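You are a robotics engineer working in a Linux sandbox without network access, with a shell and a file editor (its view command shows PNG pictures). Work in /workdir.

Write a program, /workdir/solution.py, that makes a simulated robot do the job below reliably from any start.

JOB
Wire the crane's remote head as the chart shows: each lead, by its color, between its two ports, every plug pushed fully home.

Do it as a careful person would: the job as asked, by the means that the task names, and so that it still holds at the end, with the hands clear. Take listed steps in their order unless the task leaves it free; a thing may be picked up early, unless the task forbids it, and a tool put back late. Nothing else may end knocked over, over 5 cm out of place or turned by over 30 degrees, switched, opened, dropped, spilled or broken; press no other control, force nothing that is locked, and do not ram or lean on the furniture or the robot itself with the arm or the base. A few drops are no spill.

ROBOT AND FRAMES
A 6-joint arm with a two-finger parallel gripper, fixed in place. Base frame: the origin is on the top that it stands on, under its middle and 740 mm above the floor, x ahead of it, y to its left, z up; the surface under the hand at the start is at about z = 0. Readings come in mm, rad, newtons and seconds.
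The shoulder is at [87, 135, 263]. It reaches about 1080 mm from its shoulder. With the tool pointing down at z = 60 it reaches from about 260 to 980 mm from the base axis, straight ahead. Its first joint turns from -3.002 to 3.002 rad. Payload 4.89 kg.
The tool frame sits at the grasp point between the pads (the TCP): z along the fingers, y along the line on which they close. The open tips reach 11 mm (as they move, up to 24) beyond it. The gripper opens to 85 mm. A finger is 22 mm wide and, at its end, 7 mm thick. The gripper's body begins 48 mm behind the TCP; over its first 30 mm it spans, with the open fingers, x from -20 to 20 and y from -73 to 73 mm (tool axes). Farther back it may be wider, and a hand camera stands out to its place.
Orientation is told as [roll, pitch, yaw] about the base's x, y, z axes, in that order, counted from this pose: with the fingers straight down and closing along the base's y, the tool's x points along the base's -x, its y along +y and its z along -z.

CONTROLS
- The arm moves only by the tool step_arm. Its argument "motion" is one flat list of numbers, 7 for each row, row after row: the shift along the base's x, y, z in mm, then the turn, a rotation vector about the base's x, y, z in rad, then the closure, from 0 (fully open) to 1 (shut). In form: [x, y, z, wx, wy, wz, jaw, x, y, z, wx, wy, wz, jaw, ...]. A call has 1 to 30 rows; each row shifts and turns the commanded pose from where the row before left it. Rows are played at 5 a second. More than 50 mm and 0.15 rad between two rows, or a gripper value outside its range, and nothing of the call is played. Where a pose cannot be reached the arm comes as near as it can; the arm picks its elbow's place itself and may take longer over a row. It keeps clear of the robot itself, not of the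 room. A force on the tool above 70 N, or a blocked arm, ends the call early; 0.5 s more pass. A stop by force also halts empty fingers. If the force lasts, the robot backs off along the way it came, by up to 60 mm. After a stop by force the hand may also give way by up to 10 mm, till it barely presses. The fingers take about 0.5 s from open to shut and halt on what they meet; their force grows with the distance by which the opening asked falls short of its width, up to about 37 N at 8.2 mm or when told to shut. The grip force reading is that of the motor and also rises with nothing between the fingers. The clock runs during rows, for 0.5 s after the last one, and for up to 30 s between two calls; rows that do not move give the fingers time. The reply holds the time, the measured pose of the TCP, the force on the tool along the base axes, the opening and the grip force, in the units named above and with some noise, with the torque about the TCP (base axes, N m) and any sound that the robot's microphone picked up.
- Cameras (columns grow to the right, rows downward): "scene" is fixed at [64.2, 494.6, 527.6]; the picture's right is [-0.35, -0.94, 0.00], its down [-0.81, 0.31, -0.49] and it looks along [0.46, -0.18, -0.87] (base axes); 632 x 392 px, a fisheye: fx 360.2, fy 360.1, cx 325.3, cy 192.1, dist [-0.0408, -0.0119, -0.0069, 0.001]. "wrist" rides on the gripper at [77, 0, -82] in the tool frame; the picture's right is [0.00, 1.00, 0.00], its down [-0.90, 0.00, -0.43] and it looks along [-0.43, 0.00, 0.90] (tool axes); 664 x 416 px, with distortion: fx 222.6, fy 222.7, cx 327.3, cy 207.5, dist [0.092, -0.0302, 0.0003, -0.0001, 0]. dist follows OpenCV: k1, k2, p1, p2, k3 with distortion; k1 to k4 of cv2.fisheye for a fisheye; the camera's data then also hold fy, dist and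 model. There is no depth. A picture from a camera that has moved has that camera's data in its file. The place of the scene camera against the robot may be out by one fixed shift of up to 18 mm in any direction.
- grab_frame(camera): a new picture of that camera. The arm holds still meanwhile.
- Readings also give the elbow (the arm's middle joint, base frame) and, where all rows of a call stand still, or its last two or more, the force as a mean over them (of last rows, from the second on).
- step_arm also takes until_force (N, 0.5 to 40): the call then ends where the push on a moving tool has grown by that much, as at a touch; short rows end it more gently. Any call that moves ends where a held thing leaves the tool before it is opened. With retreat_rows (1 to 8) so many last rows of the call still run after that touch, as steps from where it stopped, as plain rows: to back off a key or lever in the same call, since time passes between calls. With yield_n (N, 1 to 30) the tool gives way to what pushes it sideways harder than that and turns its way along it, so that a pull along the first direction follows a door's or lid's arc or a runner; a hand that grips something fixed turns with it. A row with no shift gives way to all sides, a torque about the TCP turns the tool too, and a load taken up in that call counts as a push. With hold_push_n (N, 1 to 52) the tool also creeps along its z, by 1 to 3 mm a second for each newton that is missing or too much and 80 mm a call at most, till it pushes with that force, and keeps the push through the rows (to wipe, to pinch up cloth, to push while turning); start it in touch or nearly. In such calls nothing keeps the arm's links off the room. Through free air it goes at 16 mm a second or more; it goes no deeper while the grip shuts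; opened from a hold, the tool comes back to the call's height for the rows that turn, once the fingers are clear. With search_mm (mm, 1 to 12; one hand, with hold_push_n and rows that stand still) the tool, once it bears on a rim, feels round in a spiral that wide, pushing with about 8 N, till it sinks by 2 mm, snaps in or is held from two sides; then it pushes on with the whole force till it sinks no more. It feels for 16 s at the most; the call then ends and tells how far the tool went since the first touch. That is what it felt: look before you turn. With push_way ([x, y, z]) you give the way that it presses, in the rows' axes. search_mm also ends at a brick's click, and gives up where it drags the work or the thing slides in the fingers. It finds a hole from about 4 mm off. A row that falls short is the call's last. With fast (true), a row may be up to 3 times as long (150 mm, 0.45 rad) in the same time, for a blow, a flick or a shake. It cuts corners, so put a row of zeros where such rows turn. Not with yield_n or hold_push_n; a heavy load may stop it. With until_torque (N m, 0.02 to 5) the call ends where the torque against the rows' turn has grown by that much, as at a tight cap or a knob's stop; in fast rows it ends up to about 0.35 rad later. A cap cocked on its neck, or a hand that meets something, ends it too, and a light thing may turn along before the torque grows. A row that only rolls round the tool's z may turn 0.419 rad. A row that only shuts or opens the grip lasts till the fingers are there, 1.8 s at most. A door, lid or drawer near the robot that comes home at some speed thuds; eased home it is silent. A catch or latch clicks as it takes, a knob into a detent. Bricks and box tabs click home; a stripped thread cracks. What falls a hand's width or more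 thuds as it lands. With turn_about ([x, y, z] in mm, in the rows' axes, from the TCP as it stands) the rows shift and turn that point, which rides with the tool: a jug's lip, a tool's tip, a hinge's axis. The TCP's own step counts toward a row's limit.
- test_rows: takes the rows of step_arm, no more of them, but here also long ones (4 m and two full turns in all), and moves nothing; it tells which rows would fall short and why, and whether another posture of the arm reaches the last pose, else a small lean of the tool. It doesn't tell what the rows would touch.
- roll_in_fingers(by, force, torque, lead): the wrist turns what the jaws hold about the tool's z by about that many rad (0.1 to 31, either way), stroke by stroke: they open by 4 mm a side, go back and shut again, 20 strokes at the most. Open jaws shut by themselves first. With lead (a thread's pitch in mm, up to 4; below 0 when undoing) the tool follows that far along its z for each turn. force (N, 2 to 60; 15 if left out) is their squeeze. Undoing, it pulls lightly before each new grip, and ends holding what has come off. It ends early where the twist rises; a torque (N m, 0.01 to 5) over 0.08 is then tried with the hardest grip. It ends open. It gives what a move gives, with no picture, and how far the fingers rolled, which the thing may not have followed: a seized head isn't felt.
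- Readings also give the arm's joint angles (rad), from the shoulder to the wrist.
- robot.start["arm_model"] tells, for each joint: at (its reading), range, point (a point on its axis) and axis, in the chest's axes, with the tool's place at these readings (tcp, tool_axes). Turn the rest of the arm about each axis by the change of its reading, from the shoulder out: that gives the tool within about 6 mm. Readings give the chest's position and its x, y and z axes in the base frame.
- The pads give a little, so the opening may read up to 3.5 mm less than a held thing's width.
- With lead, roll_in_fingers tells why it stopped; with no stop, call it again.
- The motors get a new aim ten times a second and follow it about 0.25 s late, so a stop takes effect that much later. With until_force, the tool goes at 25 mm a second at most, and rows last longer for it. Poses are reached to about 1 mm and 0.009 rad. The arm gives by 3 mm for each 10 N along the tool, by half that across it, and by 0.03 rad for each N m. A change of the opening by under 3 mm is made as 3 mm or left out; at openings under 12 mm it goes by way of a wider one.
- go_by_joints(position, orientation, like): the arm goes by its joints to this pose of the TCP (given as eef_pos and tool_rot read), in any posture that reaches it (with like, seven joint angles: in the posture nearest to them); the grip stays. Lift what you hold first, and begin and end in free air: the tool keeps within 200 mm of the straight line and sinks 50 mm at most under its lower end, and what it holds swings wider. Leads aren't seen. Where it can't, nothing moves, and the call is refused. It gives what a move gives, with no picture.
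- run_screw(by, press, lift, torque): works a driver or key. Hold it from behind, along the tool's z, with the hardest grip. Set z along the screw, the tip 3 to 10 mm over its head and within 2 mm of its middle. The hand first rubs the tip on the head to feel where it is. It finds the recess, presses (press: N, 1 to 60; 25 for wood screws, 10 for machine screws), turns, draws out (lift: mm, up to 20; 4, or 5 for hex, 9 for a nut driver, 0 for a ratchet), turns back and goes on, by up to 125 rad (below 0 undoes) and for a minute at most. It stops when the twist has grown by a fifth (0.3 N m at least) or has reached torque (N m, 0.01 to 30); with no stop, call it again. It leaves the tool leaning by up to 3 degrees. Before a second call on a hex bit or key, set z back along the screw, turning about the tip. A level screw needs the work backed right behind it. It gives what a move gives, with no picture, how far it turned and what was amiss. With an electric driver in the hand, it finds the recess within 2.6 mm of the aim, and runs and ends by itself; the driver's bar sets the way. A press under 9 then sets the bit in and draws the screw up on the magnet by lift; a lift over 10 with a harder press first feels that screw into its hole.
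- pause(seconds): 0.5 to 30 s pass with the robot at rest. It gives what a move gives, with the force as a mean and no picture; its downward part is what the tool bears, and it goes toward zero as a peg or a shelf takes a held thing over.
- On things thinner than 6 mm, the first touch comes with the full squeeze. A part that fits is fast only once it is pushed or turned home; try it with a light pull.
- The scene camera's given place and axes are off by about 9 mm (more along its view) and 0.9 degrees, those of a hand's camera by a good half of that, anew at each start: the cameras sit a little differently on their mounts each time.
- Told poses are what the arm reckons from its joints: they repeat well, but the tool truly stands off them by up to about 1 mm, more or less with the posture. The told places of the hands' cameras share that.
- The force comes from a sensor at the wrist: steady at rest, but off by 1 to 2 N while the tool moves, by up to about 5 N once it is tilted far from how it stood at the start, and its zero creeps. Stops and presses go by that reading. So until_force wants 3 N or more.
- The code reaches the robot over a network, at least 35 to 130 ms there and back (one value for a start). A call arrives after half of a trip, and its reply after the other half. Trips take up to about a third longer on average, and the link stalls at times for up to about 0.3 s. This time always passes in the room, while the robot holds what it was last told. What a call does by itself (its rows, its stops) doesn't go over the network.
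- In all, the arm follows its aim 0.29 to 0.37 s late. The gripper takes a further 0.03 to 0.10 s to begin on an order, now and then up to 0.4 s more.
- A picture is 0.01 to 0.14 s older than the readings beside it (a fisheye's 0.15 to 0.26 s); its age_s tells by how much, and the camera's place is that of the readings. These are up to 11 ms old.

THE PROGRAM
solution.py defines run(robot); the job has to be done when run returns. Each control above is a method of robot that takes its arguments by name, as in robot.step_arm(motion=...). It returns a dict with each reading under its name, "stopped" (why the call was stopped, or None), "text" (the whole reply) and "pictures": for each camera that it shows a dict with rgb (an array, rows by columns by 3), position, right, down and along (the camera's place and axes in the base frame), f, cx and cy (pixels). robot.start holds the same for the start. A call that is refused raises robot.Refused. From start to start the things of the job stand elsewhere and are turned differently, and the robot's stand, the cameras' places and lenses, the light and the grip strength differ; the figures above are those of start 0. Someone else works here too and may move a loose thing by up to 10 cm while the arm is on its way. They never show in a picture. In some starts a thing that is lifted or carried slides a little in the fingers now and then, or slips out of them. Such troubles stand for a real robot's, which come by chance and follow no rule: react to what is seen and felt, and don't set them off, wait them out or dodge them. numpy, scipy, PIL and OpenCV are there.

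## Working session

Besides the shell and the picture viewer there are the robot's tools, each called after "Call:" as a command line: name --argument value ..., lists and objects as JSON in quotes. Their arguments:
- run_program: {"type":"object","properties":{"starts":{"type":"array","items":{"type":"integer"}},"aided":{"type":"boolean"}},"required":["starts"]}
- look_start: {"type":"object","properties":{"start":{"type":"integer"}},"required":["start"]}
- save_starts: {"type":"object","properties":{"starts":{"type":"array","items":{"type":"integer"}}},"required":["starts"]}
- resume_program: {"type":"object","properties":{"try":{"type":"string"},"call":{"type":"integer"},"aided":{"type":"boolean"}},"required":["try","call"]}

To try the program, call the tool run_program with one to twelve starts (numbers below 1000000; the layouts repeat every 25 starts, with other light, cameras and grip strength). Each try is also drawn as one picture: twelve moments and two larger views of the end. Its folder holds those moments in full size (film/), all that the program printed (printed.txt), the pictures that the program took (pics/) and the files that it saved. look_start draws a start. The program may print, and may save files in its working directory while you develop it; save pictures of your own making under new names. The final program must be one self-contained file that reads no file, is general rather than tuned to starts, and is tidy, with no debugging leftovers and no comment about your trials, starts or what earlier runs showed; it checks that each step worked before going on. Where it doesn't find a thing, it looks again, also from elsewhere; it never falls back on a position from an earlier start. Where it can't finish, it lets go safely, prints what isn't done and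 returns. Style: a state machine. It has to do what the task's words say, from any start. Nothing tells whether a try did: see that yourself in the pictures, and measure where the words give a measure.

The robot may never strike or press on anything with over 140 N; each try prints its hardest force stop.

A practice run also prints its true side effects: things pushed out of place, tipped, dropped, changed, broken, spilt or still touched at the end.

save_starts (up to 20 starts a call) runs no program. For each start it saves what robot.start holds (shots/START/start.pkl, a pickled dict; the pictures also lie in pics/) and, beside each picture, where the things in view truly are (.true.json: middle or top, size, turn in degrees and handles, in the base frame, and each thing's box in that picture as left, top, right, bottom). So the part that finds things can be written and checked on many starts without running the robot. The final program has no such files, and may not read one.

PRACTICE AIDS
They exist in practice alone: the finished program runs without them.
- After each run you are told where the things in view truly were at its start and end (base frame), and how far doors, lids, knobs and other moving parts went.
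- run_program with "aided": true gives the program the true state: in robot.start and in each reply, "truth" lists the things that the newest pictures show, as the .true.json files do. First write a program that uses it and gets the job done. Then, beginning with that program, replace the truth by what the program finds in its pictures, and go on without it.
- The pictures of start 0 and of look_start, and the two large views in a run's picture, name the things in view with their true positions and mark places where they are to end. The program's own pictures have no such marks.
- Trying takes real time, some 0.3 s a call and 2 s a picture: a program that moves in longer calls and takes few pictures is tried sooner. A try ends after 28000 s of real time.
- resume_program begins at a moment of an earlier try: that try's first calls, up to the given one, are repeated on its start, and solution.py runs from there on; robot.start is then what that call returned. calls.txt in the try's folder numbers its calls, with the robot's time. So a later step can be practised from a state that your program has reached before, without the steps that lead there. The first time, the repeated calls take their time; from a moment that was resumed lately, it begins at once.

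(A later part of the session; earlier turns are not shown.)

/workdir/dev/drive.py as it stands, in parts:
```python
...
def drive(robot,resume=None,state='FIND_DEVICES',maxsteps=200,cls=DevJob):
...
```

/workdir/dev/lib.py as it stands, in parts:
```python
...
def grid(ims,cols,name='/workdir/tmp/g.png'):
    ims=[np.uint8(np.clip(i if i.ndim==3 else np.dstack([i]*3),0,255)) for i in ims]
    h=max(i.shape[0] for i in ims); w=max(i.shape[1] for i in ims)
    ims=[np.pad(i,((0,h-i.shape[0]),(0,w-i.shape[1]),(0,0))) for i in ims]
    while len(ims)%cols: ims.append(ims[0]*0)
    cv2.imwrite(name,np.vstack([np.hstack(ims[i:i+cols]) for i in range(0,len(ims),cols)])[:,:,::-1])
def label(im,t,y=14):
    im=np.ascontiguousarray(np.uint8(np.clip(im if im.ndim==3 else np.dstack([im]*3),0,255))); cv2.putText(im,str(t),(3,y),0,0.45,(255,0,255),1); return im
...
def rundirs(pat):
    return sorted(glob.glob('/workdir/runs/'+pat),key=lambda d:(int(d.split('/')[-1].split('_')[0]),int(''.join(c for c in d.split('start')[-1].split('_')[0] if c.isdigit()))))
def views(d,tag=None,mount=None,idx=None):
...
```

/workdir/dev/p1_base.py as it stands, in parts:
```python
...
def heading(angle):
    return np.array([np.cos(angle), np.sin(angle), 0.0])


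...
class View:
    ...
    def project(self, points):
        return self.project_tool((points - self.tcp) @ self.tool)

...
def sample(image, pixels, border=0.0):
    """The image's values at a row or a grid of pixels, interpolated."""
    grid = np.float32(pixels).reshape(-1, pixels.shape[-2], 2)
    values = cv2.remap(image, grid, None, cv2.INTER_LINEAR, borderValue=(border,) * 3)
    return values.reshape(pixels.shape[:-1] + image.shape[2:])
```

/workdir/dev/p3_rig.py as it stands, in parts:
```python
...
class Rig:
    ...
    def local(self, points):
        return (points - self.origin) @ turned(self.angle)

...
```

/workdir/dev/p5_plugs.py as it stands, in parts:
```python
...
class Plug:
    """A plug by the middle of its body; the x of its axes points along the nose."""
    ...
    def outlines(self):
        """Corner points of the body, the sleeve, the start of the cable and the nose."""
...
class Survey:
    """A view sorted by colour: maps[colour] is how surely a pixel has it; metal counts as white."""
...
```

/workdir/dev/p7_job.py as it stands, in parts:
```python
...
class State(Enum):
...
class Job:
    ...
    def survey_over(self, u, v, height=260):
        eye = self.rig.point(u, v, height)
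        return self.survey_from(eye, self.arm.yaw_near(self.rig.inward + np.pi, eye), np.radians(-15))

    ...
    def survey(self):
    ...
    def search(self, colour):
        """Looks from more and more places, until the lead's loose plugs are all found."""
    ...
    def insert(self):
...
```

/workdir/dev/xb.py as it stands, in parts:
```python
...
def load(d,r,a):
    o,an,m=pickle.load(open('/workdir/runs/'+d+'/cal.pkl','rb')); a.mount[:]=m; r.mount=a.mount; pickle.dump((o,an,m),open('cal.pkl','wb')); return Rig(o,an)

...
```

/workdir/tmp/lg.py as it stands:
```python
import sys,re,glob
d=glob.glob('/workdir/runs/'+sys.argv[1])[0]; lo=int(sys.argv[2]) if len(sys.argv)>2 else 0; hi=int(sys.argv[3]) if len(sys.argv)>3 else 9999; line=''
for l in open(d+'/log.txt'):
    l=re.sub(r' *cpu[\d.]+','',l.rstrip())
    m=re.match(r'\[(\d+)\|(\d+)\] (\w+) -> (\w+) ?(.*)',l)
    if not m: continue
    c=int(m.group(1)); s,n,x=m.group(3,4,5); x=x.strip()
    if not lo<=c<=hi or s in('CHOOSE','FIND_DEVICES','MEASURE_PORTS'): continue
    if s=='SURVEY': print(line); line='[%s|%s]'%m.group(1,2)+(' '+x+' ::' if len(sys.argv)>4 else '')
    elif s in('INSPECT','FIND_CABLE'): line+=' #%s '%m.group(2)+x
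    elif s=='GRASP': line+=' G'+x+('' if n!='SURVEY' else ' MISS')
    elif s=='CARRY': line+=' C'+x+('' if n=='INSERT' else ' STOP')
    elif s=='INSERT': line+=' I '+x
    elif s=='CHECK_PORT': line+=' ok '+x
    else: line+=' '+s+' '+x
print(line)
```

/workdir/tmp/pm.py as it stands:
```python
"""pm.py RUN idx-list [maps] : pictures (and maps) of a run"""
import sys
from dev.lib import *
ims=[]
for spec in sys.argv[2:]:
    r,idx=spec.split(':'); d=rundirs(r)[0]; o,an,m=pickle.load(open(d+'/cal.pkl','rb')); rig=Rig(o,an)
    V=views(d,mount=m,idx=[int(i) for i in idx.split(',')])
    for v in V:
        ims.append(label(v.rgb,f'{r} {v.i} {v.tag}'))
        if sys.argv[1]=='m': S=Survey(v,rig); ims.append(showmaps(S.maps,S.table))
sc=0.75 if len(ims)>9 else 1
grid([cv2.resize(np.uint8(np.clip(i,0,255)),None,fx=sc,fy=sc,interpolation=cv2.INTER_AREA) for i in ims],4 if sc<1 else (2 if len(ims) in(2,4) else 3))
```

```bash
cd /workdir && for s in 19 20 21 22 24; do echo "== $s"; python tmp/lg.py 031_start$s | cut -c1-420 | head -24; done
```

```text
== 19

[33|16] #19 R(26,60,6) h-104 m0.87 >165 {FL0 r-7 b4 op28 sw104 f0 c7} Gw12.9 C(3.8,-0.9,24.9) p20 I 12.9:3 12.7:11 srch5.7 5.8:6 5.7:13 5.7:18 5.9:23 r9.2 r5.6 r2.0 r5.9 r9.1 r5.7 r2.1 r6.0 r9.0 r5.8 r2.0 r5.8 PUT_DOWN to(129,87)
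[87|24] #27 R(113,64,6) h-37 m0.88 >165 {L0 b4 op28 sw37 f0 c14} Gw12.9 C(-0.0,-0.7,-0.3) p0 I 0.4:13 ok 
[129|33] #36 R(61,119,6) h-53 m0.85 >60 {L0 b4 op28 sw53 f0 c36} Gw12.9 C(0.7,-0.7,-0.1) p0 I 0.6:9S ok 
[167|42] #45 W(-122,68,6) h58 m0.92 >-390 {L0 b4 op36 sw-58 f0 c6} Gw20.7 C(1.2,-1.2,0.9) p-1 I 0.1:16 ok 
[207|51] #54 W(-161,128,6) h59 m0.92 >-275 {L0 b4 op36 sw-59 f0 c25} Gw21.3 C(-0.3,-0.6,-0.5) p0 I -0.0:14 ok 
[246|60] #63 G(13,198,7) h-80 m0.81 >0 {FL-18 b2 op30 sw80 f0 c86} Gw15.3 C(0.5,-0.4,0.3) p0 I 1.1:12S ok 
[285|69] #73 G(4,251,7) h-96 m0.82 >-155 {FL-33 r7 b0 op30 sw96 f0 c37} Gw15.3 C(1.1,-0.9,0.0) p0 I 0.8:11S ok 
[327|79] #82 B(-220,128,7) h128 m0.85 >-215 {L0 b4 op30 sw-128 f0 c25} Gw14.7 C(1.0,-1.0,0.1) p0 I 0.2:10S ok 
[366|88] #91 B(-140,161,7) h59 m0.83 >-60 {L0 b4 op30 sw-59 f0 c31} Gw14.7 C(0.8,-0.3,0.2) p0 I 0.8:13S ok 
[404|97] CHECK_ALL  FINISH 
== 20

[33|16] #19 W(-179,56,7) h67 m0.91 >-390 {L0 r-7 b4 op36 sw-67 f0 c6} Gw21.6 C(-0.9,-0.1,-1.3) p2 I -1.5:12S ok 
[71|25] #28 W(-207,119,7) h52 m0.91 >-275 {L0 r13 b1 op36 sw-52 f61 c4} Gw22.0 C(-0.6,-0.9,-2.4) p0 I 10.8:1 8.5:3 8.4:11 srch1.8 1.2:9 -1.1:12 -3.0:12 -4.5:19 r-1.5 r-4.0 r-3.9 r-4.4 r-1.8 r-4.3 r-3.8 r-4.6 r-1.7 r-4.4 r-3.9 r-4.7 PUT_DOWN to(-274,93)
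[125|33] #36 W(-272,87,7) h33 m0.92 >-275 {L20 b2 op36 sw-33 f0 c23} Gw20.9 C(-0.5,0.2,0.1) p0 I 0.3:9S ok 
[166|42] #45 R(-69,43,7) h-115 m0.90 >165 {FL0 r-19 b4 op22 sw115 f0 c7} Gw14.0 C(1.1,-1.0,-1.0) p0 I 1.0:13 ok 
[204|51] #54 G(53,147,7) h-104 m0.85 >0 HIGH {FL-33 b0 op30 sw104 f0 c43} Gw15.3 C(1.0,0.6,-0.1) p0 I 1.2:13S ok 
[245|60] #63 R(-36,117,8) h-92 m0.84 p-12 ERR(4,-5,-1) dy91 tp-9 >60 {FL-33 b0 op28 sw92 f0 c8} Gw12.7 C(5.3,-4.8,1.6) p4 y90 I 0.3:14(-0,-4) ok 
[283|69] #73 G(-81,284,9) h-139 m0.87 p-11 >-155 {FL-33 b0 op30 sw139 f0 c77} Gw14.8 C(0.3,-0.0,-1.6) p0 I 0.1:13 ok 
[324|79] #82 B(-221,159,7) h68 m0.82 >-215 {L0 b4 op30 sw-68 f0 c29} Gw14.8 C(0.8,0.2,0.4) p0 I 0.5:13 ok 
[363|88] #91 B(-199,209,7) h63 m0.84 >-60 {L0 b4 op30 sw-63 f0 c54} Gw14.8 C(0.7,0.7,0.0) p0 I 0.6:10 ok 
[401|97] CHECK_ALL  FINISH 
== 21

[33|16] #19 R(16,52,6) h-106 m0.87 >165 {FL0 r-7 b4 op22 sw106 f0 c4} Gw13.1 C(1.8,0.4,0.1) p0 I 12.2:-0 10.3:2 8.5:5 8.0:9(4,-1) srch6.2 1.5:14 ok 
[75|25] #28 R(80,88,6) h-31 m0.88 >60 {FL-33 b0 op28 sw31 f18 c25} Gw13.1 C(0.7,0.1,-0.2) p3 I 0.6:12S ok seated?60 True m0.63(1,-5,0) true(0,0,-0)
[116|34] #37 W(-271,54,6) h94 m0.88 >-390 {L0 r-7 b4 op36 sw-94 f0 c5} Gw21.7 C(0.4,0.4,-1.1) p0 I -1.3:14S ok 
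[154|43] #46 W(-296,114,7) h56 m0.91 p-6 >-275 {L0 b4 op36 sw-56 f0 c25} Gw21.3 C(0.2,-0.2,1.0) p1 I -0.4:11(-1,-4) ok 
[193|52] #55 G(-73,157,7) h-119 m0.87 >0 {FL-33 b0 op30 sw119 f0 c60} Gw14.8 C(1.4,-0.3,0.1) p0 I 1.3:13 ok seated?0 False m0.73(-3,-6,0) true(0,-0,-0)
[233|62] #65 G(-47,202,7) h-119 m0.86 >-155 {FL-33 b0 op30 sw119 f0 c57} Gw14.8 C(1.9,-0.1,0.0) p3 I 1.5:13 ok 
[271|71] #74 B(-246,177,7) h108 m0.83 ERR(1,4,-1) dy-35 tp0 >-215 {L0 b4 op30 sw-108 f0 c34} Gw14.1 PUT_DOWN to(-189,196) TIP
[297|78] #81 B(-196,184,7) h106 m0.82 ERR(13,0,-1) dy177 tp0 >-215 {L0 b4 op30 sw-106 f0 c37} Gw14.1 PUT_DOWN to(-66,362) TIP
[323|85] #89 B(-313,326,7) h175 m0.84 >-60 {L0 b4 op30 sw-175 f0 c153} Gw15.2 C(1.8,-0.3,0.1) p0 I 0.9:13S ok 
[363|95] #98 B(-129,293,7) h162 m0.83 ERR(13,-0,-1) dy-180 tp0 >-215 {FL-33 r19 b0 op24 sw198 f0 c10} Gw14.4 PUT_DOWN to(-79,257) TIP
[390|102] #105 B(-80,263,7) h158 m0.81 ERR(13,-3,-1) dy160 tp0 >-215 {none of 224} #108 B(-79,263,7) h158 m0.80 ERR(13,-2,-1) dy160 tp0 >aside {L0 b2 op30 f0 c103} Gw14.1 PUT_DOWN to(-36,249) TIP
[423|112] #115 B(-50,251,7) h139 m0.78 ERR(13,0,-2) dy179 tp0 >-215 {FL-33 r13 b-3 op30 sw221 f32 c4} Gw14.1 PUT_DOWN to(9,251) TIP
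[452|119] #122 B(-2,250,7) h137 m0.81 ERR(14,0,-1) dy179 tp0 >-215 {FL-33 r13 b0 op30 sw223 f0 c6} Gw14.4 PUT_DOWN to(34,223) TIP
[479|126] #129 B(24,214,7) h120 m0.82 ERR(7,-7,-1) dy95 tp0 >-215 {none of 0} #132 B(24,213,7) h120 m0.84 ERR(7,-7,-1) dy95 tp0 >aside {L0 b2 op30 f0 c90} Gw14.1 PUT_DOWN to(-24,249) TIP
[514|136] #139 B(-17,241,7) h133 m0.84 ERR(6,-7,-1) dy87 tp0 >-215 {none of 0} #142 Bc(-16,241,26) h-48 >aside {FL0 b0 op22 f0 c104} Gw0.0 PUT_DOWN to(31,177)
[543|145] #148 B(-17,242,7) h133 m0.84 ERR(6,-7,-1) dy87 tp0 >-215 {none of 0} #151 B(-17,242,7) h133 m0.84 ERR(6,-7,-1) dy87 tp0 >aside {L0 b2 op30 f0 c102} Gw14.1 PUT_DOWN to(19,215) TIP
[575|155] #158 B(12,223,7) h131 m0.83 ERR(7,-7,-1) dy92 tp-1 >-215 {none of 0} #161 B(12,223,7) h131 m0.84 ERR(7,-7,-1) dy92 tp-1 >aside {L0 b2 op30 f0 c85} Gw14.1 PUT_DOWN to(-45,242) TIP
[607|165] #168 B(-32,234,7) h143 m0.79 ERR(7,-7,-1) dy87 tp-1 >-215 {none of 224} #171 Bc(-32,233,26) h139 >aside {L0 b0 op22 f0 c90} Gw0.0 PUT_DOWN to(33,186)
[637|174] #177 B(-33,234,7) h143 m0.78 ERR(6,-7,-1) dy87 tp-1 >-215 {none of 224} #180 B(-32,235,7) h143 m0.83 ERR(7,-7,-1) dy87 tp-1 >aside {L0 b2 op30 f0 c86} Gw14.1 PUT_DOWN to(28,235) TIP
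[670|184] #187 B(9,234,7) h131 m0.84 ERR(7,-6,-1) dy93 tp-1 >-215 {none of 0} #190 B(9,234,7) h131 m0.84 ERR(7,-6,-1) dy93 tp-1 >aside {L0 b2 op30 f0 c97} Gw14.1 PUT_DOWN to(45,207) TIP
[702|194] #197 B(36,185,7) h114 m0.81 ERR(7,-7,-1) dy91 tp-2 >-215 {L0 b4 op30 sw-114 f0 c66} Gw14.1 PUT_DOWN to(50,228) TIP
[728|201] #204 B(21,231,7) h132 m0.83 ERR(9,-6,-1) dy110 tp0 >-215 {none of 0} #207 Bc(20,230,26) h-51 >aside {FL0 b0 op22 f0 c97} Gw0.0 PUT_DOWN to(20,186)
[757|210] CHECK_ALL seated?60 True m0.64(1,-5,0) true(0,0,-0) FINISH 
== 22

[33|16] #19 R(-8,75,7) h-54 m0.87 >165 {L0 b4 op28 sw54 f0 c15} Gw12.8 C(0.4,0.4,-0.0) p0 I 0.6:11S ok 
[72|25] #28 R(16,119,7) h-47 m0.87 >60 {L0 b4 op28 sw47 f0 c59} Gw12.8 C(-0.1,0.0,0.1) p0 I 0.0:13 ok 
[111|34] #37 W(-126,102,7) h85 m0.92 >-390 {L0 b4 op36 sw-85 f0 c25} Gw21.1 C STOP PUT_DOWN 
[133|41] #44 W(-116,103,7) h85 m0.92 >-390 {FL0 b12 op36 sw-85 f0 c25} Gw21.1 C(-0.2,0.2,0.5) p0 I -0.6:13 ok 
[171|50] #53 W(-238,157,8) h66 m0.83 p2 >-275 {none of 320} #56 G(54,193,7) h-68 m0.88 >0 {FL-18 b2 op30 sw68 f0 c85} Gw15.2 C(2.0,0.1,0.8) p0 I 1.2:12S ok 
[216|62] #65 W(-238,157,8) h66 m0.83 p2 >-275 {none of 320} #68 G(-31,267,7) h-105 m0.89 >-155 {FL-33 b0 op30 sw105 f0 c93} Gw14.7 C(0.3,0.1,0.4) p0 I 0.9:11S ok 
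[260|74] #77 W(-238,157,8) h66 m0.83 p3 >-275 {none of 320} #80 B(-231,125,7) h72 m0.86 >-215 {none of 376} #83 B(-219,175,7) h73 m0.85 >-60 HIGH {none of 376} #86 B(-219,175,7) h73 m0.85 >aside {L-25 r-13 b-14 op30 f8 c62} Gw15.6 PUT_DOWN to(-205,216)
[302|90] #93 W(-238,157,7) h67 m0.86 p-0 >-275 {L20 b10 op36 sw-67 f8 c34} Gw21.1 C(0.0,-0.3,-0.5) p7 I 10.1:0 8.5:5 8.2:11 srch1.4 1.2:14 -0.4:15 -2.9:15 -6.0:15 r-6.6 r-6.4 r-10.2S r-10.2 ok 
[350|99] #102 B(-227,124,7) h74 m0.87 >-215 {L0 b4 op30 sw-74 f11 c25} Gw15.2 C(1.4,-0.2,-11.2) p18 I 8.2:11 7.2:17 5.2:18 3.7:21 r3.4 r2.7 r1.9 r1.8 r2.2 r1.2 r0.5 r0.8 r0.6 r0.2 r0.1 r0.0 PUT_DOWN to(-229,80)
[402|107] #110 B(-222,75,7) h40 m0.88 >-215 {L20 b2 op30 sw-40 f0 c6} Gw15.2 C(1.2,0.4,-0.0) p0 I 0.7:12S ok 
[442|116] #119 B(-154,230,7) h90 m0.88 >-60 {L20 b2 op30 sw-90 f0 c48} Gw15.2 C(0.6,0.2,0.6) p1 I 0.5:15 ok 
[482|125] CHECK_ALL  FINISH 
== 24

[33|16] #19 R(126,62,7) h-74 m0.87 >165 {FL-33 b0 op28 sw74 f12 c10} Gw12.8 C(1.2,0.3,0.3) p2 I 0.7:12S ok 
[71|25] #28 R(107,114,7) h-46 m0.84 >60 {L0 b4 op28 sw46 f0 c21} Gw13.1 C(-0.3,0.6,0.4) p0 I -0.0:16 ok 
[111|34] #37 W(-147,70,7) h73 m0.89 >-390 {FL-18 r13 b2 op36 sw-73 f0 c6} Gw21.6 C(-0.7,1.6,-2.2) p0 y4 I 10.4:1 9.0:3 8.7:12 srch-6.6 -6.7:11 r-6.6 r-6.9 r-7.8 r-7.3 r-6.5 r-7.3 r-7.9 r-7.1 r-6.5 r-6.9 r-7.8 r-7.0 PUT_DOWN to(-400,88)
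[170|42] #45 W(-175,124,7) h56 m0.91 >-390 {L20 b2 op36 sw-56 f0 c10} Gw21.2 C(0.4,0.4,0.0) p0 I 0.0:19 ok 
[210|51] #54 W(-426,50,7) h12 m0.89 >-275 {L20 r-7 b10 op36 sw-12 f27 c6} Gw21.6 C(-0.6,0.7,-1.1) p0 I 10.5:-0 9.0:3 9.0:9 8.8:18 srch5.8 5.1:8 4.9:16 2.8:17 2.3:22 r1.9 r-0.2 r-1.6S r-1.5 ok 
[259|60] #63 B(-157,176,7) h68 m0.83 >-215 {L0 b4 op30 sw-68 f0 c37} Gw15.1 C(0.9,0.7,0.3) p0 I 1.1:15 ok 
[298|69] #72 B(-149,226,7) h73 m0.83 >-60 {L0 b4 op30 sw-73 f0 c67} Gw15.1 C(1.6,0.3,0.4) p0 I 0.7:14 ok 
[336|78] #81 G(9,216,7) h-96 m0.86 >0 {FL-33 b0 op30 sw96 f0 c93} Gw15.1 C(0.5,-0.2,-0.0) p0 I 0.5:12S ok 
[374|87] #91 G(12,268,7) h-106 m0.85 >-155 {FL-33 b0 op30 sw106 f0 c134} Gw15.1 C(0.7,-0.3,-0.1) p0 I 1.0:16 ok 
[414|97] CHECK_ALL  FINISH 
```

```bash
cd /workdir && python tmp/pm.py p 031_start21:17,44,72,79,86,96,103,127,195
```

```text
(no output)
```

View /workdir/tmp/g.png

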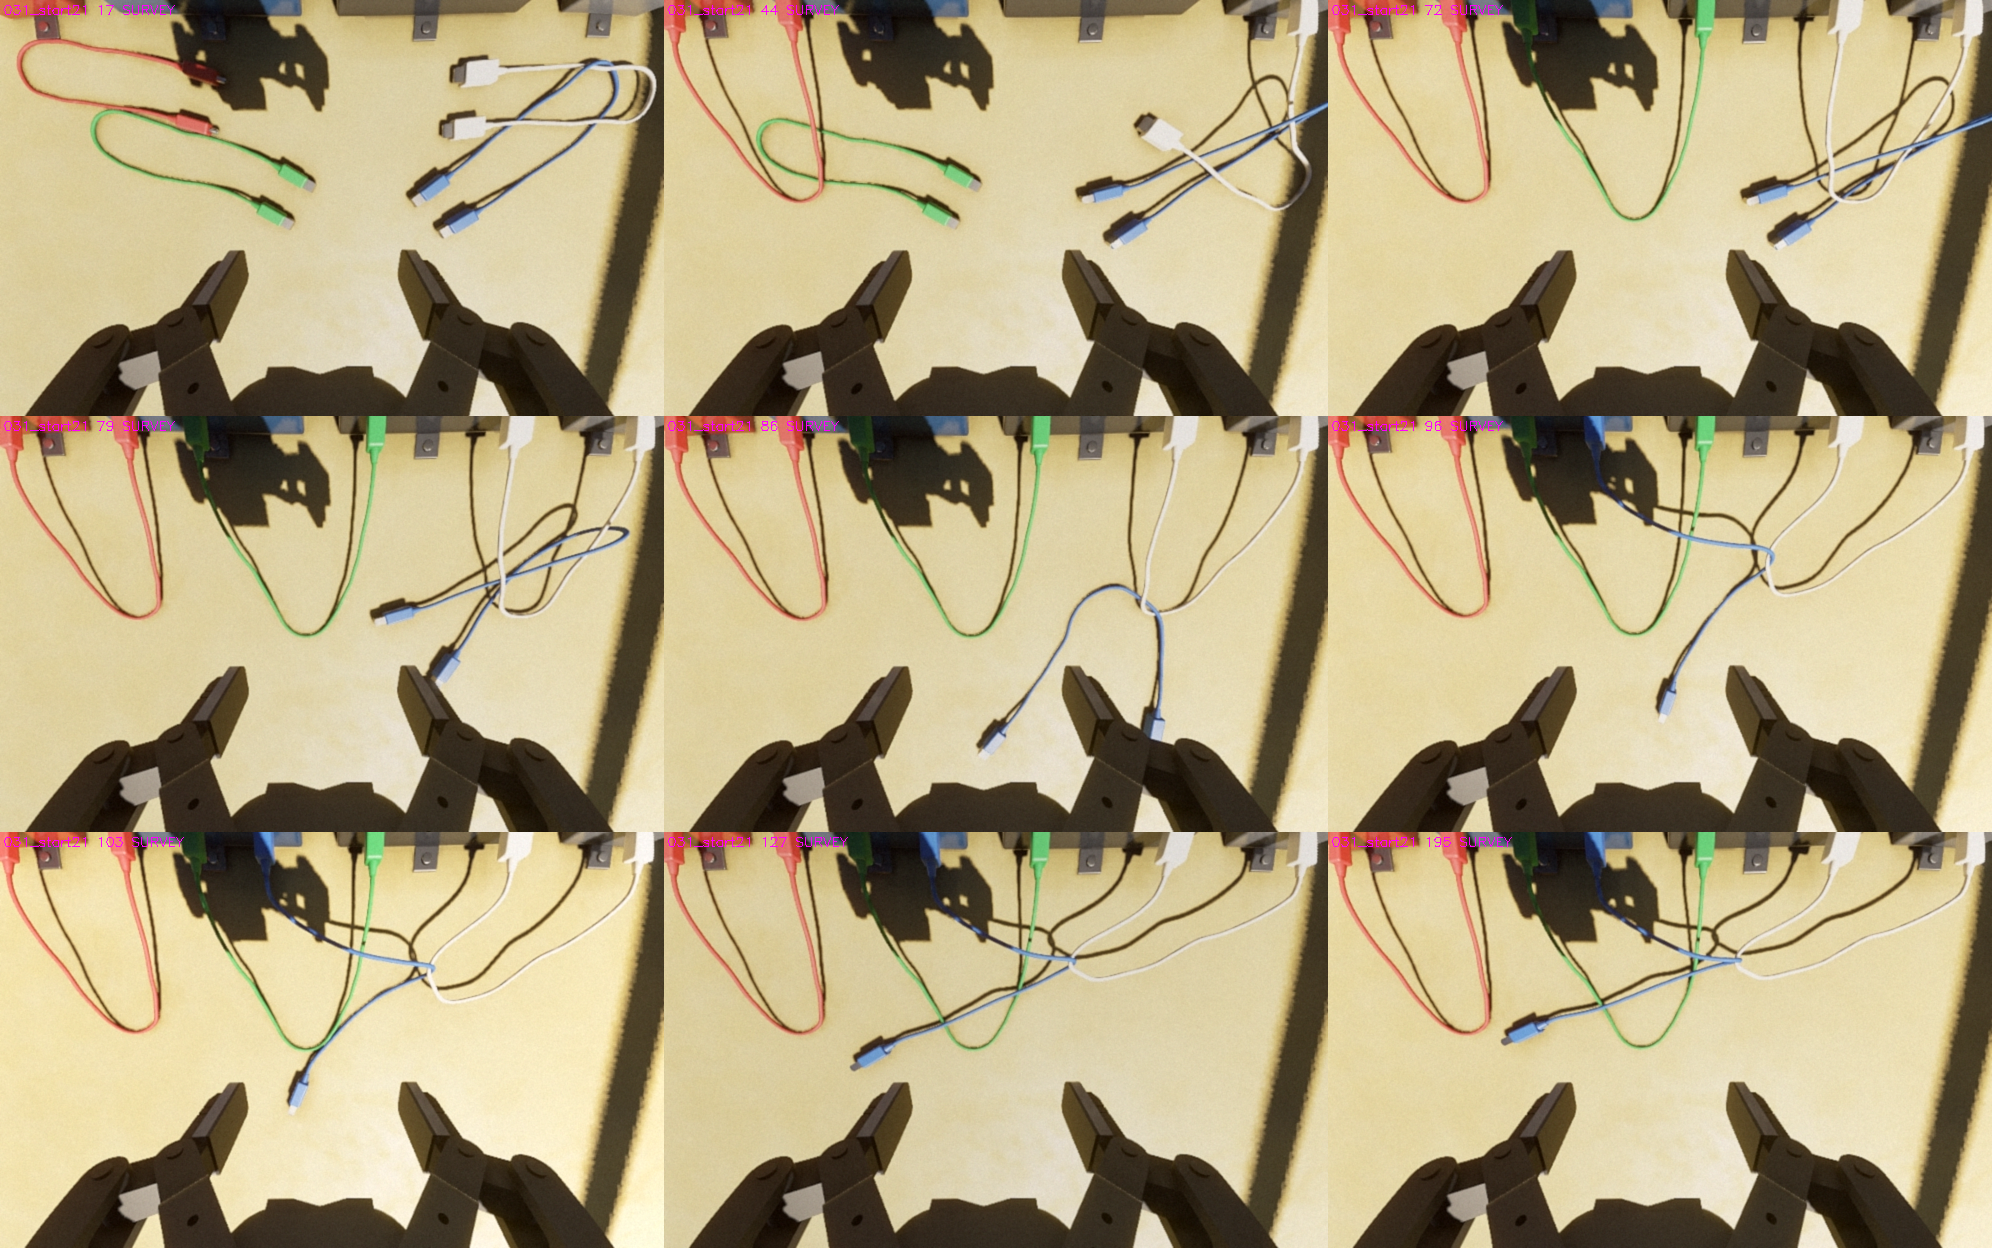

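```bash
cd /workdir && cat > solution.py <<'E'
import sys; sys.path.insert(0,"/workdir")
from dev.drive import *
class X(DevJob):
    def choose(s):
        out=[]
        for c in ORDER:
            P=s.search(c)
            if len(P)<2: continue
            u,v,_=s.rig.local(np.mean([p.centre-65*heading(p.yaw) for p in P],0))
            s.r.tag='LEAD'+c; s.survey_over(u,v,165); out.append((c,len(s.r.meta)-1,[(p.centre,p.yaw) for p in P]))
        pickle.dump(out,open('leads.pkl','wb'))
        return State.END
def run(robot):
    drive(robot,cls=X)
E
```

```text
(no output)
```

Call:
run_program --starts '[38,46,30,33,32,39,40,35,47,26,63,71]'

```text
start 38: the program ran to its end; ended at 79 s after 47 calls; force stops 0; side effects: none; picture: runs/032_start38/film.png
truly, at the start (base frame, mm): red lead middle [330.0, -723.0, 3.0]; red plug middle [362.0, -613.0, 7.0], turned -3.0 degrees; red plug middle [310.0, -610.0, 7.0], turned -3.0 degrees; green lead middle [520.0, -769.0, 3.0]; green plug middle [493.0, -640.0, 7.0], turned 23.0 degrees; green plug middle [445.0, -661.0, 7.0], turned 23.0 degrees; blue lead middle [393.0, -356.0, 4.0]; blue plug middle [362.0, -477.0, 7.0], turned 150.0 degrees; blue plug middle [323.0, -471.0, 7.0], turned 160.0 degrees; white lead middle [433.0, -450.0, 5.0]; white plug middle [467.0, -565.0, 7.0], turned -175.0 degrees; white plug middle [415.0, -557.0, 7.0], turned -173.0 degrees; wiring chart middle [-19.0, -570.0, 183.0], turned 90.0 degrees
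truly, at the end (base frame, mm): red lead middle [330.0, -723.0, 3.0]; red plug middle [362.0, -613.0, 7.0], turned -3.0 degrees; red plug middle [310.0, -610.0, 7.0], turned -3.0 degrees; green lead middle [520.0, -769.0, 3.0]; green plug middle [493.0, -640.0, 7.0], turned 23.0 degrees; green plug middle [445.0, -661.0, 7.0], turned 23.0 degrees; blue lead middle [393.0, -356.0, 4.0]; blue plug middle [362.0, -477.0, 7.0], turned 150.0 degrees; blue plug middle [323.0, -471.0, 7.0], turned 160.0 degrees; white lead middle [433.0, -450.0, 5.0]; white plug middle [467.0, -565.0, 7.0], turned -175.0 degrees; white plug middle [415.0, -557.0, 7.0], turned -173.0 degrees
 | 0 {'out of reach': 2} | calls 47 pics 23 t 78.5

start 46: the program ran to its end; ended at 73 s after 47 calls; force stops 0; side effects: none; picture: runs/032_start46/film.png
truly, at the start (base frame, mm): red lead middle [767.0, 287.0, 3.0]; red plug middle [664.0, 335.0, 7.0], turned 75.0 degrees; red plug middle [650.0, 285.0, 7.0], turned 75.0 degrees; green lead middle [691.0, 365.0, 3.0]; green plug middle [586.0, 436.0, 7.0], turned 59.0 degrees; green plug middle [560.0, 391.0, 7.0], turned 59.0 degrees; blue lead middle [291.0, 346.0, 4.0]; blue plug middle [374.0, 446.0, 7.0], turned -55.0 degrees; blue plug middle [409.0, 407.0, 7.0], turned -50.0 degrees; white lead middle [264.0, 309.0, 6.0]; white plug middle [378.0, 339.0, 7.0], turned -84.0 degrees; white plug middle [373.0, 286.0, 7.0], turned -86.0 degrees; wiring chart middle [520.0, -19.0, 183.0], turned 180.0 degrees
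truly, at the end (base frame, mm): red lead middle [767.0, 287.0, 3.0]; green lead middle [691.0, 365.0, 3.0]; green plug middle [586.0, 436.0, 7.0], turned 59.0 degrees; green plug middle [560.0, 391.0, 7.0], turned 59.0 degrees; blue lead middle [291.0, 346.0, 4.0]; blue plug middle [374.0, 446.0, 7.0], turned -55.0 degrees; blue plug middle [409.0, 407.0, 7.0], turned -50.0 degrees; white lead middle [264.0, 309.0, 6.0]; white plug middle [378.0, 339.0, 7.0], turned -84.0 degrees; white plug middle [373.0, 286.0, 7.0], turned -86.0 degrees
 | 0 {'out of reach': 1} | calls 47 pics 23 t 72.5

start 30: the program ran to its end; ended at 72 s after 47 calls; force stops 0; side effects: none; picture: runs/032_start30/film.png
truly, at the start (base frame, mm): red lead middle [679.0, 344.0, 4.0]; red plug middle [563.0, 357.0, 7.0], turned 95.0 degrees; red plug middle [571.0, 306.0, 7.0], turned 96.0 degrees; green lead middle [671.0, 359.0, 4.0]; green plug middle [581.0, 452.0, 7.0], turned 61.0 degrees; green plug middle [549.0, 409.0, 7.0], turned 53.0 degrees; blue lead middle [252.0, 334.0, 3.0]; blue plug middle [341.0, 430.0, 7.0], turned -54.0 degrees; blue plug middle [371.0, 388.0, 7.0], turned -54.0 degrees; white lead middle [347.0, 342.0, 4.0]; white plug middle [462.0, 363.0, 7.0], turned -98.0 degrees; white plug middle [455.0, 312.0, 7.0], turned -98.0 degrees
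truly, at the end (base frame, mm): red lead middle [679.0, 344.0, 4.0]; red plug middle [563.0, 357.0, 7.0], turned 95.0 degrees; green lead middle [671.0, 359.0, 4.0]; green plug middle [581.0, 452.0, 7.0], turned 61.0 degrees; green plug middle [549.0, 409.0, 7.0], turned 53.0 degrees; blue lead middle [252.0, 334.0, 3.0]; blue plug middle [341.0, 430.0, 7.0], turned -54.0 degrees; blue plug middle [371.0, 388.0, 7.0], turned -54.0 degrees; white lead middle [347.0, 342.0, 4.0]; white plug middle [462.0, 363.0, 7.0], turned -98.0 degrees; white plug middle [455.0, 312.0, 7.0], turned -98.0 degrees
 | 0 {'out of reach': 1} | calls 47 pics 23 t 72.2

start 33: the program ran to its end; ended at 80 s after 47 calls; force stops 0; side effects: none; picture: runs/032_start33/film.png
truly, at the start (base frame, mm): red lead middle [385.0, -827.0, 3.0]; red plug middle [364.0, -713.0, 7.0], turned 23.0 degrees; red plug middle [316.0, -734.0, 7.0], turned 23.0 degrees; green lead middle [275.0, -685.0, 5.0]; green plug middle [340.0, -577.0, 7.0], turned -28.0 degrees; green plug middle [294.0, -553.0, 7.0], turned -28.0 degrees; blue lead middle [404.0, -417.0, 4.0]; blue plug middle [499.0, -507.0, 7.0], turned -145.0 degrees; blue plug middle [456.0, -538.0, 7.0], turned -146.0 degrees; white lead middle [355.0, -377.0, 4.0]; white plug middle [344.0, -492.0, 7.0], turned 163.0 degrees; white plug middle [295.0, -475.0, 7.0], turned 161.0 degrees
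truly, at the end (base frame, mm): red plug middle [364.0, -713.0, 7.0], turned 23.0 degrees; green lead middle [275.0, -685.0, 5.0]; green plug middle [340.0, -577.0, 7.0], turned -28.0 degrees; blue lead middle [404.0, -417.0, 4.0]; blue plug middle [499.0, -507.0, 7.0], turned -145.0 degrees; blue plug middle [456.0, -538.0, 7.0], turned -146.0 degrees; white lead middle [355.0, -377.0, 4.0]; white plug middle [344.0, -492.0, 7.0], turned 163.0 degrees
 | 0 {'out of reach': 1} | calls 47 pics 23 t 79.4

start 32: the program ran to its end; ended at 77 s after 47 calls; force stops 0; side effects: none; picture: runs/032_start32/film.png
truly, at the start (base frame, mm): red lead middle [328.0, -823.0, 4.0]; red plug middle [375.0, -717.0, 7.0], turned -15.0 degrees; red plug middle [327.0, -710.0, 7.0], turned -13.0 degrees; green lead middle [370.0, -813.0, 4.0]; green plug middle [472.0, -736.0, 7.0], turned -39.0 degrees; green plug middle [435.0, -694.0, 7.0], turned -36.0 degrees; blue lead middle [460.0, -382.0, 3.0]; blue plug middle [403.0, -501.0, 7.0], turned 142.0 degrees; blue plug middle [361.0, -469.0, 7.0], turned 142.0 degrees; white lead middle [296.0, -454.0, 3.0]; white plug middle [351.0, -555.0, 7.0], turned -165.0 degrees; white plug middle [301.0, -569.0, 7.0], turned -165.0 degrees
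truly, at the end (base frame, mm): red lead middle [328.0, -823.0, 4.0]; red plug middle [375.0, -717.0, 7.0], turned -15.0 degrees; red plug middle [327.0, -710.0, 7.0], turned -13.0 degrees; green lead middle [370.0, -813.0, 4.0]; green plug middle [472.0, -736.0, 7.0], turned -39.0 degrees; green plug middle [435.0, -694.0, 7.0], turned -36.0 degrees; blue lead middle [460.0, -382.0, 3.0]; blue plug middle [403.0, -501.0, 7.0], turned 142.0 degrees; blue plug middle [361.0, -469.0, 7.0], turned 142.0 degrees; white lead middle [296.0, -454.0, 3.0]; white plug middle [351.0, -555.0, 7.0], turned -165.0 degrees; white plug middle [301.0, -569.0, 7.0], turned -165.0 degrees
 | 0 {'out of reach': 3} | calls 47 pics 23 t 76.9

start 39: the program ran to its end; ended at 77 s after 47 calls; force stops 0; side effects: none; picture: runs/032_start39/film.png
truly, at the start (base frame, mm): red lead middle [393.0, -731.0, 3.0]; red plug middle [358.0, -622.0, 7.0], turned 31.0 degrees; red plug middle [313.0, -648.0, 7.0], turned 30.0 degrees; green lead middle [394.0, -804.0, 5.0]; green plug middle [481.0, -706.0, 7.0], turned -29.0 degrees; green plug middle [437.0, -679.0, 7.0], turned -32.0 degrees; blue lead middle [426.0, -487.0, 3.0]; blue plug middle [453.0, -616.0, 7.0], turned -180.0 degrees; blue plug middle [401.0, -616.0, 7.0], turned -180.0 degrees; white lead middle [347.0, -322.0, 3.0]; white plug middle [327.0, -435.0, 7.0], turned 157.0 degrees; white plug middle [279.0, -415.0, 7.0], turned 157.0 degrees; wiring chart middle [-19.0, -570.0, 183.0], turned 90.0 degrees
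truly, at the end (base frame, mm): red lead middle [393.0, -731.0, 3.0]; red plug middle [358.0, -622.0, 7.0], turned 31.0 degrees; red plug middle [313.0, -648.0, 7.0], turned 30.0 degrees; green lead middle [394.0, -804.0, 5.0]; green plug middle [481.0, -706.0, 7.0], turned -29.0 degrees; green plug middle [437.0, -679.0, 7.0], turned -32.0 degrees; blue lead middle [426.0, -487.0, 3.0]; blue plug middle [453.0, -616.0, 7.0], turned -180.0 degrees; blue plug middle [401.0, -616.0, 7.0], turned -180.0 degrees; white lead middle [347.0, -322.0, 3.0]; white plug middle [327.0, -435.0, 7.0], turned 157.0 degrees; white plug middle [279.0, -415.0, 7.0], turned 157.0 degrees
 | 0 {'out of reach': 1} | calls 47 pics 23 t 77.0

start 40: the program ran to its end; ended at 77 s after 47 calls; force stops 0; side effects: none; picture: runs/032_start40/film.png
truly, at the start (base frame, mm): blue lead middle [282.0, -381.0, 4.0]; blue plug middle [352.0, -483.0, 7.0], turned -146.0 degrees; blue plug middle [309.0, -512.0, 7.0], turned -146.0 degrees; white lead middle [304.0, -495.0, 3.0]
truly, at the end (base frame, mm): green plug middle [455.0, -705.0, 7.0], turned 2.0 degrees; green plug middle [403.0, -707.0, 7.0], turned 2.0 degrees; blue lead middle [282.0, -381.0, 4.0]; blue plug middle [352.0, -483.0, 7.0], turned -146.0 degrees; blue plug middle [309.0, -512.0, 7.0], turned -146.0 degrees; white lead middle [304.0, -495.0, 3.0]; white plug middle [335.0, -606.0, 6.0], turned -178.0 degrees; white plug middle [283.0, -607.0, 6.0], turned -178.0 degrees; wiring chart middle [-20.0, -570.0, 183.0], turned 90.0 degrees
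 | 0 {'out of reach': 2} | calls 47 pics 23 t 76.9

start 35: the program ran to its end; ended at 78 s after 47 calls; force stops 0; side effects: none; picture: runs/032_start35/film.png
truly, at the start (base frame, mm): red lead middle [292.0, -830.0, 3.0]; red plug middle [363.0, -744.0, 7.0], turned -33.0 degrees; red plug middle [319.0, -716.0, 7.0], turned -33.0 degrees; green lead middle [349.0, -708.0, 7.0]; green plug middle [333.0, -639.0, 7.0], turned -28.0 degrees; green plug middle [287.0, -614.0, 7.0], turned -28.0 degrees; blue lead middle [448.0, -297.0, 3.0]; blue plug middle [449.0, -429.0, 7.0], turned 169.0 degrees; blue plug middle [398.0, -419.0, 7.0], turned 169.0 degrees; white lead middle [387.0, -459.0, 3.0]; white plug middle [358.0, -570.0, 6.0], turned 152.0 degrees; white plug middle [312.0, -545.0, 6.0], turned 152.0 degrees; wiring chart middle [-17.0, -544.0, 183.0], turned 88.0 degrees
truly, at the end (base frame, mm): green lead middle [349.0, -708.0, 7.0]; green plug middle [287.0, -614.0, 7.0], turned -28.0 degrees; blue lead middle [448.0, -297.0, 3.0]; blue plug middle [449.0, -429.0, 7.0], turned 169.0 degrees; blue plug middle [398.0, -419.0, 7.0], turned 169.0 degrees; white lead middle [387.0, -459.0, 3.0]; white plug middle [358.0, -570.0, 6.0], turned 152.0 degrees; white plug middle [312.0, -545.0, 6.0], turned 152.0 degrees
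 | 0 {'out of reach': 2} | calls 47 pics 23 t 77.5

start 47: the program ran to its end; ended at 75 s after 47 calls; force stops 0; side effects: none; picture: runs/032_start47/film.png
truly, at the start (base frame, mm): red lead middle [364.0, -764.0, 3.0]; red plug middle [344.0, -647.0, 7.0], turned 36.0 degrees; red plug middle [302.0, -678.0, 7.0], turned 36.0 degrees; green lead middle [421.0, -855.0, 3.0]; green plug middle [467.0, -732.0, 7.0], turned -9.0 degrees; green plug middle [415.0, -723.0, 7.0], turned -9.0 degrees; blue lead middle [401.0, -347.0, 4.0]; blue plug middle [404.0, -478.0, 7.0], turned 170.0 degrees; blue plug middle [353.0, -469.0, 7.0], turned 168.0 degrees; white lead middle [367.0, -459.0, 3.0]; white plug middle [384.0, -572.0, 7.0], turned 175.0 degrees; white plug middle [332.0, -568.0, 7.0], turned 175.0 degrees
truly, at the end (base frame, mm): red lead middle [364.0, -764.0, 3.0]; red plug middle [344.0, -647.0, 7.0], turned 36.0 degrees; red plug middle [302.0, -678.0, 7.0], turned 36.0 degrees; green lead middle [421.0, -855.0, 3.0]; green plug middle [467.0, -732.0, 7.0], turned -9.0 degrees; green plug middle [415.0, -723.0, 7.0], turned -9.0 degrees; blue lead middle [401.0, -347.0, 4.0]; blue plug middle [404.0, -478.0, 7.0], turned 170.0 degrees; blue plug middle [353.0, -469.0, 7.0], turned 168.0 degrees; white lead middle [367.0, -459.0, 3.0]; white plug middle [384.0, -572.0, 7.0], turned 175.0 degrees; white plug middle [332.0, -568.0, 7.0], turned 175.0 degrees
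 | 0 {'out of reach': 2} | calls 47 pics 23 t 74.4

start 26: the program ran to its end; ended at 89 s after 57 calls; force stops 0; side effects: none; picture: runs/032_start26/film.png
truly, at the start (base frame, mm): red lead middle [246.0, -721.0, 3.0]; red plug middle [238.0, -606.0, 7.0], turned 17.0 degrees; red plug middle [188.0, -622.0, 7.0], turned 17.0 degrees; green lead middle [394.0, -791.0, 3.0]; green plug middle [392.0, -659.0, 7.0], turned 12.0 degrees; green plug middle [341.0, -670.0, 7.0], turned 12.0 degrees; blue lead middle [323.0, -379.0, 3.0]; blue plug middle [301.0, -508.0, 7.0], turned 159.0 degrees; blue plug middle [253.0, -490.0, 7.0], turned 159.0 degrees; white lead middle [335.0, -470.0, 10.0]; white plug middle [349.0, -583.0, 7.0], turned 169.0 degrees; white plug middle [298.0, -573.0, 7.0], turned 169.0 degrees; wiring chart middle [-119.0, -570.0, 183.0], turned 90.0 degrees
truly, at the end (base frame, mm): red lead middle [246.0, -721.0, 3.0]; red plug middle [238.0, -606.0, 7.0], turned 17.0 degrees; red plug middle [188.0, -622.0, 7.0], turned 17.0 degrees; green lead middle [394.0, -791.0, 3.0]; green plug middle [392.0, -659.0, 7.0], turned 12.0 degrees; green plug middle [341.0, -670.0, 7.0], turned 12.0 degrees; blue lead middle [323.0, -379.0, 3.0]; blue plug middle [301.0, -508.0, 7.0], turned 159.0 degrees; blue plug middle [253.0, -490.0, 7.0], turned 159.0 degrees; white lead middle [335.0, -470.0, 10.0]; white plug middle [349.0, -583.0, 7.0], turned 169.0 degrees; white plug middle [298.0, -573.0, 7.0], turned 169.0 degrees
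 | 0 {'out of reach': 2} | calls 57 pics 28 t 89.3

start 63: the program ran to its end; ended at 75 s after 47 calls; force stops 0; side effects: none; picture: runs/032_start63/film.png
truly, at the start (base frame, mm): red lead middle [330.0, -723.0, 3.0]; red plug middle [362.0, -613.0, 7.0], turned -3.0 degrees; red plug middle [310.0, -610.0, 7.0], turned -3.0 degrees; green lead middle [520.0, -769.0, 3.0]; green plug middle [493.0, -640.0, 7.0], turned 23.0 degrees; green plug middle [445.0, -661.0, 7.0], turned 23.0 degrees; blue lead middle [393.0, -356.0, 4.0]; blue plug middle [362.0, -477.0, 7.0], turned 150.0 degrees; blue plug middle [323.0, -471.0, 7.0], turned 160.0 degrees; white lead middle [433.0, -450.0, 5.0]; white plug middle [467.0, -565.0, 7.0], turned -175.0 degrees; white plug middle [415.0, -557.0, 7.0], turned -173.0 degrees
truly, at the end (base frame, mm): red lead middle [330.0, -723.0, 3.0]; red plug middle [362.0, -613.0, 7.0], turned -3.0 degrees; red plug middle [310.0, -610.0, 7.0], turned -3.0 degrees; green lead middle [520.0, -769.0, 3.0]; green plug middle [493.0, -640.0, 7.0], turned 23.0 degrees; green plug middle [445.0, -661.0, 7.0], turned 23.0 degrees; blue lead middle [393.0, -356.0, 4.0]; blue plug middle [362.0, -477.0, 7.0], turned 150.0 degrees; blue plug middle [323.0, -471.0, 7.0], turned 160.0 degrees; white lead middle [433.0, -450.0, 5.0]; white plug middle [467.0, -565.0, 7.0], turned -175.0 degrees; white plug middle [415.0, -557.0, 7.0], turned -173.0 degrees
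 | 0 {'out of reach': 2} | calls 47 pics 23 t 74.7

start 71: the program ran to its end; ended at 78 s after 47 calls; force stops 0; side effects: none; picture: runs/032_start71/film.png
truly, at the start (base frame, mm): red lead middle [767.0, 287.0, 3.0]; red plug middle [664.0, 335.0, 7.0], turned 75.0 degrees; red plug middle [650.0, 285.0, 7.0], turned 75.0 degrees; green lead middle [691.0, 365.0, 3.0]; green plug middle [586.0, 436.0, 7.0], turned 59.0 degrees; green plug middle [560.0, 391.0, 7.0], turned 59.0 degrees; blue lead middle [291.0, 346.0, 4.0]; blue plug middle [374.0, 446.0, 7.0], turned -55.0 degrees; blue plug middle [409.0, 407.0, 7.0], turned -50.0 degrees; white lead middle [264.0, 309.0, 6.0]; white plug middle [378.0, 339.0, 7.0], turned -84.0 degrees; white plug middle [373.0, 286.0, 7.0], turned -86.0 degrees
truly, at the end (base frame, mm): red lead middle [767.0, 287.0, 3.0]; red plug middle [664.0, 335.0, 7.0], turned 75.0 degrees; red plug middle [650.0, 285.0, 7.0], turned 75.0 degrees; green lead middle [691.0, 365.0, 3.0]; green plug middle [586.0, 436.0, 7.0], turned 59.0 degrees; green plug middle [560.0, 391.0, 7.0], turned 59.0 degrees; blue lead middle [291.0, 346.0, 4.0]; blue plug middle [374.0, 446.0, 7.0], turned -55.0 degrees; blue plug middle [409.0, 407.0, 7.0], turned -50.0 degrees; white lead middle [264.0, 309.0, 6.0]; white plug middle [378.0, 339.0, 7.0], turned -84.0 degrees; white plug middle [373.0, 286.0, 7.0], turned -86.0 degrees
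 | 0 {'out of reach': 1} | calls 47 pics 23 t 77.6
```

```bash
cd /workdir && cat > tmp/fl.py <<'E'
import sys,time; sys.path.insert(0,'/workdir')
from dev.lib import *
def follow_cable(plug, survey):
    own = survey.maps[plug.colour]
    others = np.maximum.reduce([survey.maps[colour] for colour in COLOURS if colour != plug.colour])
    point, yaw = plug.outlines()[2][1::2].mean(0)*[1,1,0]+4*UP, plug.yaw + np.pi
    along = np.arange(1, 15, 1.5)
    turns = np.array([kink + bend * along for kink, bend in product(np.linspace(-0.3, 0.3, 13), np.linspace(-0.05, 0.05, 5))])
    pts=[]; over=[]
    for _ in range(150):
        ways = np.stack([np.cos(yaw + turns), np.sin(yaw + turns), 0 * turns], -1)
        arcs = point + 1.5 * np.cumsum(ways, 1)
        across = np.cross(UP, ways)
        score = sum(sample(own, survey.view.project(arcs + side * across)) for side in (-1.5, 0, 1.5)).sum(1)
        best = (score - 2 * np.abs(turns).mean(1)).argmax()
        point, yaw = arcs[best, 1], yaw + turns[best, 1]
        pts.append(point)
        line = survey.view.project(point + np.arange(-7, 7.1, 1)[:, None] * across[best, 1])
        o, t = sample(own, line), sample(others, line)
        if o[5:10].max() < 0.5: break
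        over.append(min(t[:5].max(), t[-5:].max()))
    return np.array(pts), over
ims=[]
for d in rundirs('032_*'):
    o,an,m=pickle.load(open(d+'/cal.pkl','rb')); rig=Rig(o,an); n=int(d.split('start')[-1])
    for c,i,P in pickle.load(open(d+'/leads.pkl','rb')):
        v=views(d,mount=m,idx=[i])[0]; s=Survey(v,rig); im=v.rgb.copy(); R=[]
        for cen,yaw in P:
            p,ov=follow_cable(Plug(c,cen,yaw),s); R.append(3*len(p))
            for q in v.project(p): cv2.circle(im,tuple(np.int32(q+.5)),1,(255,0,255) if len(R)==1 else (0,0,0),-1)
        if min(R)<230 or '-a' in sys.argv:
            mid=v.project(np.mean([cen-60*heading(y) for cen,y in P],0)); off=np.clip(mid-[125,95],0,None).astype(int)
            ims.append(label(cv2.resize(im[off[1]:off[1]+190,off[0]:off[0]+250],None,fx=1.3,fy=1.3),'%d(%d) %s %s'%(n,n%25,c,R)))
        else: print(n,c,R,end='; ')
grid(ims,6)
E
python tmp/fl.py
```

```text
26 red [375, 375]; 26 white [396, 393]; 26 green [435, 432]; 32 white [384, 384]; 33 red [372, 372]; 33 green [432, 432]; 35 red [375, 264]; 38 red [375, 375]; 39 white [384, 384]; 39 green [438, 435]; 39 blue [432, 435]; 40 red [378, 375]; 40 green [438, 435]; 40 blue [438, 438]; 46 red [375, 375]; 47 red [375, 372]; 47 green [429, 429]; 47 blue [435, 432]; 63 red [375, 375]; 71 red [375, 375]; 71 green [432, 432]; 
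```

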